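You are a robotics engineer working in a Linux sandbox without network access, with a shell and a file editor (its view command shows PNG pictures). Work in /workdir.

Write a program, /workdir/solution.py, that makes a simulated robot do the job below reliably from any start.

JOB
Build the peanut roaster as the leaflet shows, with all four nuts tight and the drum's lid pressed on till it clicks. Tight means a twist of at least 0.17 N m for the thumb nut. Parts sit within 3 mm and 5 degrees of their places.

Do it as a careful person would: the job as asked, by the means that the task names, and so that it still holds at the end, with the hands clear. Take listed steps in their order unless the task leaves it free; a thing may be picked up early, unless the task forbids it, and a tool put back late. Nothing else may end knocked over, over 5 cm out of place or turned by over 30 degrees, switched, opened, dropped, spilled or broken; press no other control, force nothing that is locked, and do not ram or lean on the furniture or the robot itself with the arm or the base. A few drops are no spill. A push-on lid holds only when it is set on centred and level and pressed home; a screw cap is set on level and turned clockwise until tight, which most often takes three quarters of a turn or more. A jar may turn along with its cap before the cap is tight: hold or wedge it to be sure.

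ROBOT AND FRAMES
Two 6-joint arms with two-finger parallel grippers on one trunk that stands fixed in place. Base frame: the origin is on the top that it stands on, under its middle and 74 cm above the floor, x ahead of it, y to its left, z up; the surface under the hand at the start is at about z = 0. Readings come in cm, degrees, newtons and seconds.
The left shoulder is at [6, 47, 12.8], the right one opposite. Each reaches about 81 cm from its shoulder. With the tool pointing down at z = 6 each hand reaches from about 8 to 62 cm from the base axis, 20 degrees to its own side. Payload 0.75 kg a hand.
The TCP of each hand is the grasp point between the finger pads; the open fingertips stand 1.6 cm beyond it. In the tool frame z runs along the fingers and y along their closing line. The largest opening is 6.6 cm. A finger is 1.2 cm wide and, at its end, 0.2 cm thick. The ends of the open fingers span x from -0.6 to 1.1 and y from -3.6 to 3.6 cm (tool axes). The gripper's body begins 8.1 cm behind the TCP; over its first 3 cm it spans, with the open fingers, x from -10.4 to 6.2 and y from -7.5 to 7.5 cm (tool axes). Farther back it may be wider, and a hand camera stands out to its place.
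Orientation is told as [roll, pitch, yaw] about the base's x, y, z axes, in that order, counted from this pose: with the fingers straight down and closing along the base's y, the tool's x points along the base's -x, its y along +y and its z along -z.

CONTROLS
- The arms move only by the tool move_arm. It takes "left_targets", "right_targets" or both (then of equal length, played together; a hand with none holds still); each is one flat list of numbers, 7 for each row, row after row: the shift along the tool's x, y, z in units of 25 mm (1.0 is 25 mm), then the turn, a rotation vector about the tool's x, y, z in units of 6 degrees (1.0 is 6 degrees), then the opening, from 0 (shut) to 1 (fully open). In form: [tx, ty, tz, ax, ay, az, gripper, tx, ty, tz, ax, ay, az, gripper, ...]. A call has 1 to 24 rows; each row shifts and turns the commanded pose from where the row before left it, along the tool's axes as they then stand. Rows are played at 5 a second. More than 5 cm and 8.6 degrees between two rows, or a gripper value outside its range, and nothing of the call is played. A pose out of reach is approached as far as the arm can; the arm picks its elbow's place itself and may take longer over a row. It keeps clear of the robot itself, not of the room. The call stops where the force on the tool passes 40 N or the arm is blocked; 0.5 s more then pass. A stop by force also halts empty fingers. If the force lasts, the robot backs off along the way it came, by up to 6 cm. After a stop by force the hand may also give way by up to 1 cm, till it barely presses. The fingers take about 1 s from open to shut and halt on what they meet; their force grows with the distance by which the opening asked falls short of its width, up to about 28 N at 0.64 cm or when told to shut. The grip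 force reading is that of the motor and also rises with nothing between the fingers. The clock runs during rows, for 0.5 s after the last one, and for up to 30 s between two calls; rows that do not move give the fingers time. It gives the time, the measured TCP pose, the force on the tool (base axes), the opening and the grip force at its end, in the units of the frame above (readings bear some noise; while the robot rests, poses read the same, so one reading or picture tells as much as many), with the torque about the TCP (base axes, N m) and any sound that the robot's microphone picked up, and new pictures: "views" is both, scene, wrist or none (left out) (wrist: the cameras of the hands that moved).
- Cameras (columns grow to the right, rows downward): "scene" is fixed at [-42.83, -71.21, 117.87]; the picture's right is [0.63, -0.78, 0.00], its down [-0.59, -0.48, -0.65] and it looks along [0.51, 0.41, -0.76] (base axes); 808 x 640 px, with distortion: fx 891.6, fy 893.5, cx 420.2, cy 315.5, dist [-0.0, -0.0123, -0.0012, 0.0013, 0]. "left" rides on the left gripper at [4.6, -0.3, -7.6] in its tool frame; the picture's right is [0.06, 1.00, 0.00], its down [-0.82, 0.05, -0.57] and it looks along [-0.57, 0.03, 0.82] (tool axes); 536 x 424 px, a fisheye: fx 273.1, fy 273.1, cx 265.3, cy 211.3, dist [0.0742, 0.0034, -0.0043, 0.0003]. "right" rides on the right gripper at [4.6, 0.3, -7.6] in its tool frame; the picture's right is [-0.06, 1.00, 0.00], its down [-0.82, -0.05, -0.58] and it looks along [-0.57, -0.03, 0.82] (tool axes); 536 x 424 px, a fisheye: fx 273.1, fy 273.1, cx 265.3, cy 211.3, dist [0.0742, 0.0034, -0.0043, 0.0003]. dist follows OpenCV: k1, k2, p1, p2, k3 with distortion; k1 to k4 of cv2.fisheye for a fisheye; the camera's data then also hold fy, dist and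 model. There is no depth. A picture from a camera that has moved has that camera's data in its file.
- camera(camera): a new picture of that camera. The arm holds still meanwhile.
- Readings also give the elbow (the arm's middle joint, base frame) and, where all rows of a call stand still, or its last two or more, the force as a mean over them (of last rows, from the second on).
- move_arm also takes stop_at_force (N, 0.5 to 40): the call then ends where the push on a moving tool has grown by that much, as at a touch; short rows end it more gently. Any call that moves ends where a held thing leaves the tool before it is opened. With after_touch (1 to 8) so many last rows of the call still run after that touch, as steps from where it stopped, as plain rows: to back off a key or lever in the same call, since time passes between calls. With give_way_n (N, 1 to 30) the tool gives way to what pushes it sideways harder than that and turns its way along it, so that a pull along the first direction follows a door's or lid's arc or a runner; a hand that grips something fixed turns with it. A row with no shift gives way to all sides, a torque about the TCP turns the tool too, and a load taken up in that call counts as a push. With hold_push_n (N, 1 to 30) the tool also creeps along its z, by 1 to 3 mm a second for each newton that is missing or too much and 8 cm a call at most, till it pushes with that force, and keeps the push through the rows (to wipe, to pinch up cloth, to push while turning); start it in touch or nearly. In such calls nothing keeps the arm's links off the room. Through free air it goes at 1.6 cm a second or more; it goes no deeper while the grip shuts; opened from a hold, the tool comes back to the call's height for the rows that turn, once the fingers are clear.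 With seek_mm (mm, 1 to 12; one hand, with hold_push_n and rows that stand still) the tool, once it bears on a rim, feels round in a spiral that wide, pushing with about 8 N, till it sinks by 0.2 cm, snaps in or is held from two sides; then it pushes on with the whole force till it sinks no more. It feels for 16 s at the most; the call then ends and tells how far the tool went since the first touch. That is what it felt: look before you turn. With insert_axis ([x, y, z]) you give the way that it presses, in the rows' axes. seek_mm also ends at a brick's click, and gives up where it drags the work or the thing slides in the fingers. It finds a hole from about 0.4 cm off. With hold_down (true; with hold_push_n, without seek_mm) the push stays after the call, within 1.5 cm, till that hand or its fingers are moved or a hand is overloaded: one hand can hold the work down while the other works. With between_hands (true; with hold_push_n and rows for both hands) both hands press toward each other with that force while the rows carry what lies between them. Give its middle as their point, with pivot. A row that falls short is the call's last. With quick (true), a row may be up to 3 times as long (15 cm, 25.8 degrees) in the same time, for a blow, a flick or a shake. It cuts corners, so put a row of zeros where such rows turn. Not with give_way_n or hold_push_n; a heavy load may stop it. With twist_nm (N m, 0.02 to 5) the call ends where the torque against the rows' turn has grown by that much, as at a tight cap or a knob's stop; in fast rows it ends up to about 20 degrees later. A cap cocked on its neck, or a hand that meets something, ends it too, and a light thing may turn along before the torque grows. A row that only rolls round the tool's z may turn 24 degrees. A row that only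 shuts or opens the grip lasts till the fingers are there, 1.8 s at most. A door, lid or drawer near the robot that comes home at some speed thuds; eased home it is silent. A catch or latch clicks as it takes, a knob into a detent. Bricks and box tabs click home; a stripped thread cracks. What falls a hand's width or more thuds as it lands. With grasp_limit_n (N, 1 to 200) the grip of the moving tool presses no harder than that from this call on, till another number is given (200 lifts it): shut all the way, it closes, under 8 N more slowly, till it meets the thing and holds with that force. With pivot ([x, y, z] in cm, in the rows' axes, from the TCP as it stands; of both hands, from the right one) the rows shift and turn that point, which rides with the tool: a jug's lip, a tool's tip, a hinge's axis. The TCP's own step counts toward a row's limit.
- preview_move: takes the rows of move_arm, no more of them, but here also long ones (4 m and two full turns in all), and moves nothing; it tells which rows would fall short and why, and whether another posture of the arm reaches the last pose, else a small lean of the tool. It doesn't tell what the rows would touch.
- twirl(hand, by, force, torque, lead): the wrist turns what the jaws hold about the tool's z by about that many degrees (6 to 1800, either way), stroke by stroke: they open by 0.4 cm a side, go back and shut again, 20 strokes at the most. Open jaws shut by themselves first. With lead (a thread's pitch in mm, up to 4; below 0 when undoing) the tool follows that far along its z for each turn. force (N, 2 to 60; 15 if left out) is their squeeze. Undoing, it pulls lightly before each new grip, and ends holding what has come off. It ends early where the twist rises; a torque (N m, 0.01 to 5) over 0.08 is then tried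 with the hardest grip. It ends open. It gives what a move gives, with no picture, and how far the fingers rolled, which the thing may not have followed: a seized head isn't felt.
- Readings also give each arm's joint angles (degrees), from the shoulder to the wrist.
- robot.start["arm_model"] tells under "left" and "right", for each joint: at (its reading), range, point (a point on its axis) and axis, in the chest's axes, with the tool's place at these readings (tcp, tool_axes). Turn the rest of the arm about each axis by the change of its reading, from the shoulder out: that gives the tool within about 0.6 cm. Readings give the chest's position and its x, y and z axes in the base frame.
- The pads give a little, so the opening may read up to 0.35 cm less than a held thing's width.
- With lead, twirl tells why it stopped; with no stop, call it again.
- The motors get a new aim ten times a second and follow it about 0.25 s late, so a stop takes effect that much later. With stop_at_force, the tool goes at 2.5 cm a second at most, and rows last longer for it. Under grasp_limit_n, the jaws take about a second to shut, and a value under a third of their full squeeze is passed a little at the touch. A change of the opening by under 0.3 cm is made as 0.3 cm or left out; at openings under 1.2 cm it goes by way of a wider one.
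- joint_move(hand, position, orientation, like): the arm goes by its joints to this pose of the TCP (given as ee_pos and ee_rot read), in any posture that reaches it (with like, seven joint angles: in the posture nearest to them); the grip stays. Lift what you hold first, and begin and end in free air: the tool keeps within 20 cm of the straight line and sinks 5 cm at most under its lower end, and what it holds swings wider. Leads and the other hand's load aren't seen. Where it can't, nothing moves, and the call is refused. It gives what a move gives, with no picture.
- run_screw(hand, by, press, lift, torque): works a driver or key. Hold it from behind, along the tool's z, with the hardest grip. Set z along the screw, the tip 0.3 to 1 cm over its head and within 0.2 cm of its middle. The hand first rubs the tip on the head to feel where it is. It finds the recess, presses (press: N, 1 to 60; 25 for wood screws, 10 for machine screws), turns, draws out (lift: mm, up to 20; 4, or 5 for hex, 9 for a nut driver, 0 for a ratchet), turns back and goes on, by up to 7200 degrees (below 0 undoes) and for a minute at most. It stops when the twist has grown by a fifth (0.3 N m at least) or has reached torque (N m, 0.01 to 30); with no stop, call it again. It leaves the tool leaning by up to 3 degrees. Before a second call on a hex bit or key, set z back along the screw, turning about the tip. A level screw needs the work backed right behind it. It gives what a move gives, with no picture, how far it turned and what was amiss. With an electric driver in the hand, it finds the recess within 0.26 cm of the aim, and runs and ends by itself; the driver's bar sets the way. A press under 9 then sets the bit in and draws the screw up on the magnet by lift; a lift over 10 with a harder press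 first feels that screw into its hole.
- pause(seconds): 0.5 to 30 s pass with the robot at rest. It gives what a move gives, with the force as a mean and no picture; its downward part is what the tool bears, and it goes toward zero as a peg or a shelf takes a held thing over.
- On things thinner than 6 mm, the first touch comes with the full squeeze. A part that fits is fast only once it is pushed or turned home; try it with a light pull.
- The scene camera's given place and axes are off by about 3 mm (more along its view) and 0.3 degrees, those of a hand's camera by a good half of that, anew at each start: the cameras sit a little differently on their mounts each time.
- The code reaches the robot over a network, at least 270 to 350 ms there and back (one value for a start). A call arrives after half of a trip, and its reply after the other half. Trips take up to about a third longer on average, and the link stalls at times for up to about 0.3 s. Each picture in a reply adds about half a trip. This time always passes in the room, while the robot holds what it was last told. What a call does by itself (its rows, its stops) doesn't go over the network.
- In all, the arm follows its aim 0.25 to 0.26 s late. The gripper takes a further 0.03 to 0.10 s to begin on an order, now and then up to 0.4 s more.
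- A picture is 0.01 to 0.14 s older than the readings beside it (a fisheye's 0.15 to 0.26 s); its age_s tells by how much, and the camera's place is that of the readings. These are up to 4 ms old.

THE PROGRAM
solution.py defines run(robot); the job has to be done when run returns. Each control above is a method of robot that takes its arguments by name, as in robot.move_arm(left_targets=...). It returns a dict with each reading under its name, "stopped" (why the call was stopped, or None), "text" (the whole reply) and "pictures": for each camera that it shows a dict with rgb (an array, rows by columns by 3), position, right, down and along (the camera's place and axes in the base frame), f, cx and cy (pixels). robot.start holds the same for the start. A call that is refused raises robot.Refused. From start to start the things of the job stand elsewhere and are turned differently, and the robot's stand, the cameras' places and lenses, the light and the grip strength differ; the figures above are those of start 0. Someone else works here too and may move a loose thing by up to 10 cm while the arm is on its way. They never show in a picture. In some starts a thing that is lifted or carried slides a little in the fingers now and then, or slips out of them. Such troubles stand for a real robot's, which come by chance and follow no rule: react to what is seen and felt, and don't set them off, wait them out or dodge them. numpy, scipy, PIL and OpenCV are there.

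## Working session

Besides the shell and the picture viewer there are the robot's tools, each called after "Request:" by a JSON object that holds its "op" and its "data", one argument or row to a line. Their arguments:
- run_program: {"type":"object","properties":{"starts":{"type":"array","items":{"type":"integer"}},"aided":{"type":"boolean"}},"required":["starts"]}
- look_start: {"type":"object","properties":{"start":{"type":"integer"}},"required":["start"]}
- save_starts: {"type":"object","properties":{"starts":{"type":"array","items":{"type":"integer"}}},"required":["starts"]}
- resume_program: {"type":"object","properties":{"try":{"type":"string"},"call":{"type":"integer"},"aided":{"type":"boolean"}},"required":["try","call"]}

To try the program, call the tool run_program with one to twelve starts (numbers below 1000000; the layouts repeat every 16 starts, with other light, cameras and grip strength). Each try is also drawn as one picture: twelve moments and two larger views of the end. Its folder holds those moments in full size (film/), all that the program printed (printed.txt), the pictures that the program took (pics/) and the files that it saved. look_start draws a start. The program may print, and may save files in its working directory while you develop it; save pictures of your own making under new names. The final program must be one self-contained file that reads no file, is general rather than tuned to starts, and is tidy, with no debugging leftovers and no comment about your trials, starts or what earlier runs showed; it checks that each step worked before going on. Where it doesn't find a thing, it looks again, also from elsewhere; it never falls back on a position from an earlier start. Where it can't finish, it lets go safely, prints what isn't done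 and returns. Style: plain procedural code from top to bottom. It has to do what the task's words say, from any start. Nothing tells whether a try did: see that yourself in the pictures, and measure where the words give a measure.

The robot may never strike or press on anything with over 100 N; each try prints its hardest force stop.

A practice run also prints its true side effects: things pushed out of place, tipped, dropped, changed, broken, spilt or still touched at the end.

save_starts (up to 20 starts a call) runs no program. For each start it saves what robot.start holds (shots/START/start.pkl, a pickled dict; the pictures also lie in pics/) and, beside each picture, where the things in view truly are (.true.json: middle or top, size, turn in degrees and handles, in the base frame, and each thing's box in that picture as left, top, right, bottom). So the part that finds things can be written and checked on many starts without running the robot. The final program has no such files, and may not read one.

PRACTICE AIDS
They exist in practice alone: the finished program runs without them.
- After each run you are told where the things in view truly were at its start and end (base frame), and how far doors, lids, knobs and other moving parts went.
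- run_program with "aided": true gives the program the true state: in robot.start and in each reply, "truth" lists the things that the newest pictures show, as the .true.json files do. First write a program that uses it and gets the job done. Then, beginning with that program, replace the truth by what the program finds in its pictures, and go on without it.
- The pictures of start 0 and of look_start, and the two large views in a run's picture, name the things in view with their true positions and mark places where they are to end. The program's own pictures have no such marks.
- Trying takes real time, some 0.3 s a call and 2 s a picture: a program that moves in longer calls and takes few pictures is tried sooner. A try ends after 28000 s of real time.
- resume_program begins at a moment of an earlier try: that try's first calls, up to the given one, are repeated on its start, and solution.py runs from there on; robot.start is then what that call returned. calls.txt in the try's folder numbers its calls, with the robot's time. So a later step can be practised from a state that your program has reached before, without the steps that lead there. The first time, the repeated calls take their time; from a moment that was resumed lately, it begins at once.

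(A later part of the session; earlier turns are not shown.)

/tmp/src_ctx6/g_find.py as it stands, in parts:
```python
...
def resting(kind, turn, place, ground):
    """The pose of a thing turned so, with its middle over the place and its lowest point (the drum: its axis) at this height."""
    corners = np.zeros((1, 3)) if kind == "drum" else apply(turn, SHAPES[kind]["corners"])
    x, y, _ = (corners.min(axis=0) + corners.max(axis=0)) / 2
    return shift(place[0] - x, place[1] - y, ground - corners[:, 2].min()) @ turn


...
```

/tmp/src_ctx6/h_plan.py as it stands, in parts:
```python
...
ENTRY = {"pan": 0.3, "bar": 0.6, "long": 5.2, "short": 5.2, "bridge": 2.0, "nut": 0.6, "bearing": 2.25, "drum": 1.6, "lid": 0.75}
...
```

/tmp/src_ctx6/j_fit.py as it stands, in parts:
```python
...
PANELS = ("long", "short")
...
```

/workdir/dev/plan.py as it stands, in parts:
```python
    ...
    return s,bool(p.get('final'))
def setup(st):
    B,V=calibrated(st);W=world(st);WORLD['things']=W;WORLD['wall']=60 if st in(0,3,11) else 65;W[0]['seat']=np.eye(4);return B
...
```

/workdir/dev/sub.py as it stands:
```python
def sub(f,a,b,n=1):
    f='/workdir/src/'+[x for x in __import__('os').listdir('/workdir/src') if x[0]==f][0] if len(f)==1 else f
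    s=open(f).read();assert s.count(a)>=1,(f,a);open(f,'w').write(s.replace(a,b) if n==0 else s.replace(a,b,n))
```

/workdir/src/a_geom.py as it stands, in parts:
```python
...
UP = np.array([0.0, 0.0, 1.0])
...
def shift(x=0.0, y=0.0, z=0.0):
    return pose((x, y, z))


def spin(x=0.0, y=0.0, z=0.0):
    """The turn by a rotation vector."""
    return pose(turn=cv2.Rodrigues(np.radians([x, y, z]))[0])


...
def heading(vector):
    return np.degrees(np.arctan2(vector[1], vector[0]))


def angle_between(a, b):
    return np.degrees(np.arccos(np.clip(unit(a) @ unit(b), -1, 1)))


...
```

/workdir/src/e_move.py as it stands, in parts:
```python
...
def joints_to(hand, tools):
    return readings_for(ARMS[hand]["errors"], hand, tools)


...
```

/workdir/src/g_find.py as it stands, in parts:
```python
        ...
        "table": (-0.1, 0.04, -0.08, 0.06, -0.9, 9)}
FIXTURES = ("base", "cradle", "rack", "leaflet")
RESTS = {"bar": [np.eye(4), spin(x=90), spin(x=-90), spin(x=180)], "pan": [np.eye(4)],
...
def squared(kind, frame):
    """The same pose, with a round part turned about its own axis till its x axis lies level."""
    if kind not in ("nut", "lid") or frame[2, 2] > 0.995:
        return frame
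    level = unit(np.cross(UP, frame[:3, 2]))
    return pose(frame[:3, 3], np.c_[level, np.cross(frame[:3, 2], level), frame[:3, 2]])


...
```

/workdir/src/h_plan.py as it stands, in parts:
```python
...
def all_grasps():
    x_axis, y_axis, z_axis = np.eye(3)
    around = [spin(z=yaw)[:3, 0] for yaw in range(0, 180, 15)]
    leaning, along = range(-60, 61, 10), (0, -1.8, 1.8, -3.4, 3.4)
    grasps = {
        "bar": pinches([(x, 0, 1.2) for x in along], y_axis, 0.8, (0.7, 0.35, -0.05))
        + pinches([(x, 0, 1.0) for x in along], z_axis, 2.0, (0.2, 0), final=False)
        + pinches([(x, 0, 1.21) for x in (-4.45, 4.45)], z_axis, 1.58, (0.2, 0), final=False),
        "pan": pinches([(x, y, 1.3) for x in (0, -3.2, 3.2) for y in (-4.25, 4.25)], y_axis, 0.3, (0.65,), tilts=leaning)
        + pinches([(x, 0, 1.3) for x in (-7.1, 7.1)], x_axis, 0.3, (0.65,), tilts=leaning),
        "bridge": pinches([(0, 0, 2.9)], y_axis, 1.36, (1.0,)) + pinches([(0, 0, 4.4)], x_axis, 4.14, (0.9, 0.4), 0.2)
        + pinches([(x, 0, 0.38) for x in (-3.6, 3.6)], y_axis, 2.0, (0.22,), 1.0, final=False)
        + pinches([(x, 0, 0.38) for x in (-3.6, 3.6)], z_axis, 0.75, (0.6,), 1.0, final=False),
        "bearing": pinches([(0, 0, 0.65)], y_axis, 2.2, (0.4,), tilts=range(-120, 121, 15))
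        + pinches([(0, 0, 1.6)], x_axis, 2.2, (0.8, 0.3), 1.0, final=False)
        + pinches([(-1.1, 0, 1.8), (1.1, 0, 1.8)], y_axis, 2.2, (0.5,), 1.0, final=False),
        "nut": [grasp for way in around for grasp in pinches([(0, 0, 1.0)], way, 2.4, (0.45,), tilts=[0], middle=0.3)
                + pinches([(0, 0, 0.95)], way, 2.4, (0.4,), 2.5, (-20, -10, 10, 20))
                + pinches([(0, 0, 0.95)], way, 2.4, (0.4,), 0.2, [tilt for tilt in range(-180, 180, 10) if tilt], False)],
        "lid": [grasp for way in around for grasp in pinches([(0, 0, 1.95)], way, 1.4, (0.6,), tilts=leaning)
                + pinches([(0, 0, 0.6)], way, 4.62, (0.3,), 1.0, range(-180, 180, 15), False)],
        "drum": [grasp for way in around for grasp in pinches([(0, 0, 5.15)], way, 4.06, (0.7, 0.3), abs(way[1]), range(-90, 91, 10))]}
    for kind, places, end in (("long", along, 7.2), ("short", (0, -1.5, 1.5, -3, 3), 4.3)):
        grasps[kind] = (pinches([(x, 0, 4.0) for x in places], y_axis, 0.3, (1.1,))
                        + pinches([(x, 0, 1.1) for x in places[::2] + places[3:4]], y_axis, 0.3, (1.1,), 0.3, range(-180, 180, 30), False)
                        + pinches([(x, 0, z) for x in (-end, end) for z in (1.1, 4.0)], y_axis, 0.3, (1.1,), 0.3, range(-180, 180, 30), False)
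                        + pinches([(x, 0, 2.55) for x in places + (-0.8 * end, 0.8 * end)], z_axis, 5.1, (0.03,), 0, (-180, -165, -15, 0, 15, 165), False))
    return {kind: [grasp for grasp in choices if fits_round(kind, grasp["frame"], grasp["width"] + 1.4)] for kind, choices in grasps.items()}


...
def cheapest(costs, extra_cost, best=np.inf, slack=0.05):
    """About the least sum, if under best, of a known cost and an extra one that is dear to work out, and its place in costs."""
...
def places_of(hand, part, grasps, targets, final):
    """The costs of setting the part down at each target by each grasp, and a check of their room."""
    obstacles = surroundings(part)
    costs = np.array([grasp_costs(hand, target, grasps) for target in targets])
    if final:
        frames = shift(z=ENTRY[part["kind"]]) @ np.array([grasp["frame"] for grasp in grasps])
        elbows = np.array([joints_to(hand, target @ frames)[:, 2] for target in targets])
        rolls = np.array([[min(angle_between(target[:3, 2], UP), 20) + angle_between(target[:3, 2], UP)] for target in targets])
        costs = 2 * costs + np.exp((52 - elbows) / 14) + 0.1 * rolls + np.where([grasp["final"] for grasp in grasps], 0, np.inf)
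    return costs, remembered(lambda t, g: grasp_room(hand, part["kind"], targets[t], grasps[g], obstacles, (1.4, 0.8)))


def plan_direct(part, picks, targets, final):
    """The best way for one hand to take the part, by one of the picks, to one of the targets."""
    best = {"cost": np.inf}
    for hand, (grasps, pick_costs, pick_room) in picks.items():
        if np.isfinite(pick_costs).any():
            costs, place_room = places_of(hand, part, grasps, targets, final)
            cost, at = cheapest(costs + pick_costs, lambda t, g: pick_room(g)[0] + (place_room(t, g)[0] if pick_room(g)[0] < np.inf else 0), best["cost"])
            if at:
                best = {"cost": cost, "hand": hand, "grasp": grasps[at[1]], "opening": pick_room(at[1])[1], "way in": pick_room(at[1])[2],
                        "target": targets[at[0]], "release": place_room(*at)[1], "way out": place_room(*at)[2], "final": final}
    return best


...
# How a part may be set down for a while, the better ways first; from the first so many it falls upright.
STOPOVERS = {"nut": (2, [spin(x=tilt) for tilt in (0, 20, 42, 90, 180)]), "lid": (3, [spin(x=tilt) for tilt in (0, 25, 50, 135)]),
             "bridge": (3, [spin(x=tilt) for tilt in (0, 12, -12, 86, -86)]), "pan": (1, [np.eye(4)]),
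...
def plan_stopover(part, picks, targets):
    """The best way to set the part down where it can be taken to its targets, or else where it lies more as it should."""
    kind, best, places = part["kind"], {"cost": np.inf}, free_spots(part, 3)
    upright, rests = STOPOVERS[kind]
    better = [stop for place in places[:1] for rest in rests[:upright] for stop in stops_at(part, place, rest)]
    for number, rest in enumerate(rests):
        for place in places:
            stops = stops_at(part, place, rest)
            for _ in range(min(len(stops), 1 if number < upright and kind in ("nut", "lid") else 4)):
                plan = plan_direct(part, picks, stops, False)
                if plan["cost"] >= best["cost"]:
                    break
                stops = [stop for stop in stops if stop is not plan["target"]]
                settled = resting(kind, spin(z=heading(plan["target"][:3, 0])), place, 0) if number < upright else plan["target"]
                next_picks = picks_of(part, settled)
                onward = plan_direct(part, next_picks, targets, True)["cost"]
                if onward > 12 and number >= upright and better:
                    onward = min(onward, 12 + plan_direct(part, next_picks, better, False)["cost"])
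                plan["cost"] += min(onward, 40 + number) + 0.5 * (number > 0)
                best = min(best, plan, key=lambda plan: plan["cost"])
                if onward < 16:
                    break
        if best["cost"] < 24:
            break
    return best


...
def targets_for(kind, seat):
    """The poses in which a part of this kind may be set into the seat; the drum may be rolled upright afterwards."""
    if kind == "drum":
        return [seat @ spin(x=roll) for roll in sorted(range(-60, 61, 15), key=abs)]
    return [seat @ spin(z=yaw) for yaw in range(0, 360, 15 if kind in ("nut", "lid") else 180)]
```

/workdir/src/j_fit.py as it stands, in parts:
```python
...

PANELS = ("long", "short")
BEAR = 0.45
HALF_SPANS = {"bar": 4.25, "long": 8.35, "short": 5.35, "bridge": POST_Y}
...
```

```bash
cd /workdir && pkill -f dev/plan.py; python - <<'E'
exec(open('dev/sub.py').read())
sub('h','''            costs, place_room = places_of(hand, part, grasps, targets, final)
            cost, at = cheapest(costs + pick_costs, lambda t, g: pick_room(g)[0] + (place_room(t, g)[0] if pick_room(g)[0] < np.inf else 0), best["cost"])
            if at:
                best = {"cost": cost, "hand": hand, "grasp": grasps[at[1]], "opening": pick_room(at[1])[1], "way in": pick_room(at[1])[2],
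                        "target": targets[at[0]], "release": place_room(*at)[1], "way out": place_room(*at)[2], "final": final}
''','''            own_turns = [spin(z=-heading(grasp["frame"][:3, 1]) * (part["kind"] in ROUND)) for grasp in grasps]
            costs, place_room = places_of(hand, part, [dict(grasp, frame=turn @ grasp["frame"]) for grasp, turn in zip(grasps, own_turns)], targets, final)
            cost, at = cheapest(costs + pick_costs, lambda t, g: pick_room(g)[0] + (place_room(t, g)[0] if pick_room(g)[0] < np.inf else 0), best["cost"], 0.15)
            if at:
                best = {"cost": cost, "hand": hand, "grasp": grasps[at[1]], "opening": pick_room(at[1])[1], "way in": pick_room(at[1])[2],
                        "target": targets[at[0]] @ own_turns[at[1]], "number": at[0], "release": place_room(*at)[1], "way out": place_room(*at)[2], "final": final}
''')
sub('h','''                stops = [stop for stop in stops if stop is not plan["target"]]
                settled = resting(kind, spin(z=heading(plan["target"][:3, 0])), place, 0) if number < upright else plan["target"]
''','''                stop = stops.pop(plan["number"])
                settled = resting(kind, spin(z=heading(stop[:3, 0])), place, 0) if number < upright else stop
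''')
sub('h','''range(min(len(stops), 1 if number < upright and kind in ("nut", "lid") else 4))''','''range(min(len(stops), 1 if number < upright and kind in ROUND else 4))''')
sub('h','''15 if kind in ("nut", "lid") else 180''','''15 if kind in ROUND else 180''')
sub('h','''STOPOVERS = {"nut": (2, [spin(x=tilt) for tilt in (0, 20, 42, 90, 180)]), "lid": (3, [spin(x=tilt) for tilt in (0, 25, 50, 135)]),''',
'''STOPOVERS = {"nut": (3, [spin(x=tilt) for tilt in (0, 20, -20, 42, -42, 90, -90, 180)]),
             "lid": (5, [spin(x=tilt) for tilt in (0, 25, -25, 50, -50, 135, -135)]),''')
sub('g','''FIXTURES = ("base", "cradle", "rack", "leaflet")''','''FIXTURES, ROUND, PANELS = ("base", "cradle", "rack", "leaflet"), ("nut", "lid"), ("long", "short")''')
sub('g','''if kind not in ("nut", "lid") or frame[2, 2] > 0.995:''','''if kind not in ROUND or abs(frame[2, 2]) > 0.995:''')
sub('j','''PANELS = ("long", "short")
''','')
E
sed -i 's/^def setup(st):/def setup(st):\n    for t in world(st): pass/; s/WORLD\[.things.\]=W;/WORLD["things"]=W;[t.update(pose=squared(t["kind"],t["pose"])) for t in W];/' dev/plan.py
(timeout 280 python dev/plan.py 3 0 1 2 4 > /tmp/p1.txt 2>&1 &) ; V=1 timeout 280 python -X faulthandler -c "
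import faulthandler,sys;faulthandler.dump_traceback_later(200,exit=True);sys.argv=['x','10','11'];exec(open('dev/plan.py').read())" 2>&1 | grep -v "^  bar\|^  long\|^  bridge" | cut -c1-250; cat /tmp/p1.txt
```

```text
load 0.9350314140319824 {'bar': 1356, 'pan': 180, 'bridge': 264, 'bearing': 226, 'nut': 960, 'lid': 888, 'drum': 770, 'long': 366, 'short': 454}
10 pan: l c0.4 w0.3 o2.5 lean1>0; 
  short: r c9.1 w0.3 o2.5 lean30 HANDOVER z14; l c1.2 w0.3 o0.0 lean29>30; 
  short: r c0.4 w0.3 o2.5 lean1>0; 
  nut: r c3.5 w2.4 o4.6 lean23>20; 
  nut: l c3.7 w2.4 o4.6 lean18>20; 
  nut: l c0.7 w2.4 o4.6 lean3>0; 
  nut<57: l c10.7 w2.4 o4.6 lean18>50 STOP tilt20; l c0.2 w2.4 o4.6 lean0>0; 
  bearing: l c3.7 w2.2 o4.4 lean27>30; 
  bearing: l c0.4 w2.2 o4.4 lean0>0; 
  drum: l c1.5 w4.1 o6.3 lean11>10; 
  lid: l c0.8 w1.4 o3.6 lean20>20; 
11 pan: l c0.6 w0.3 o2.5 lean7>10; 
  short: r c6.4 w0.3 o2.5 lean30>30; 
  short: r c0.3 w0.3 o2.5 lean2>0; 
  nut: r c3.4 w2.4 o4.6 lean23>20; 
  nut: l c5.1 w2.4 o4.6 lean17>20; 
  nut: l c1.4 w2.4 o4.6 lean0>0; 
  nut<89: l c14.3 w2.4 o3.8 lean18>58 STOP tilt42; l c3.3 w2.4 o4.6 lean22>20; 
  bearing: l c7.6 w2.2 o4.4 lean14>15 STOP; r c0.5 w2.2 o4.4 lean0>0; 
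  bearing: l c0.5 w2.2 o4.4 lean0>0; 
  drum<54: l c9.4 w4.1 o6.3 lean48>80; 
  lid: l c1.5 w1.4 o3.6 lean20>20; 
```

```bash
cd /workdir && python - <<'E'
exec(open('dev/sub.py').read())
sub('h','way, 2.4, (0.4,), 2.5, (-20, -10, 10, 20))','way, 2.4, (0.4,), 12, (-20, -10, 10, 20))')
sub('h','''        frames = shift(z=ENTRY[part["kind"]]) @ np.array([grasp["frame"] for grasp in grasps])
        elbows = np.array([joints_to(hand, target @ frames)[:, 2] for target in targets])
        rolls = np.array([[min(angle_between(target[:3, 2], UP), 20) + angle_between(target[:3, 2], UP)] for target in targets])
        costs = 2 * costs + np.exp((52 - elbows) / 14) + 0.1 * rolls + np.where([grasp["final"] for grasp in grasps], 0, np.inf)
''','''        tools = shift(z=ENTRY[part["kind"]]) @ np.array(targets)[:, None] @ np.array([grasp["frame"] for grasp in grasps])
        elbows = np.array([joints_to(hand, row)[:, 2] for row in tools])
        rolls = np.array([[angle_between(target[:3, 2], UP)] for target in targets])
        costs = 2 * costs + np.exp((52 - elbows) / 14) + 20 * (1 + tools[..., 2, 2]) ** 2 + 0.05 * rolls + 2 * (rolls > 5)
        costs += np.where([grasp["final"] for grasp in grasps], 0, np.inf)
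''')
E
sleep 45; cat /tmp/p1.txt
```

```text
load 0.9476513862609863 {'bar': 1356, 'pan': 180, 'bridge': 264, 'bearing': 226, 'nut': 960, 'lid': 888, 'drum': 770, 'long': 366, 'short': 454}
3 bar<81: r c11.2 w1.6 o3.0 lean8 HANDOVER z15; l c0.6 w0.8 o0.0 lean51>0; 21s | nut<48: l c13.0 w2.4 o4.6 lean17>60 STOP; l c0.3 w2.4 o4.6 lean0>0;  | bearing<18: l c1.4 w2.2 o4.4 lean3>15; 
0 
1 bar<11: r c0.7 w0.8 o3.0 lean12>0;  | bar<98: r c8.2 w2.0 o4.2 lean39 HANDOVER z15; l c0.5 w0.8 o0.0 lean41>0;  | short: r c9.0 w0.3 o2.5 lean30 HANDOVER z14; l c1.2 w0.3 o0.0 lean24>30; 
2 short: r c9.1 w0.3 o2.5 lean30 HANDOVER z13; l c1.3 w0.3 o0.0 lean28>30;  | bridge<92: r c4.4 w4.1 o6.3 lean47>45;  | lid<14: l c0.8 w1.4 o3.6 lean7>20; 
4 bar<11: r c0.9 w0.8 o3.0 lean11>0; 
```

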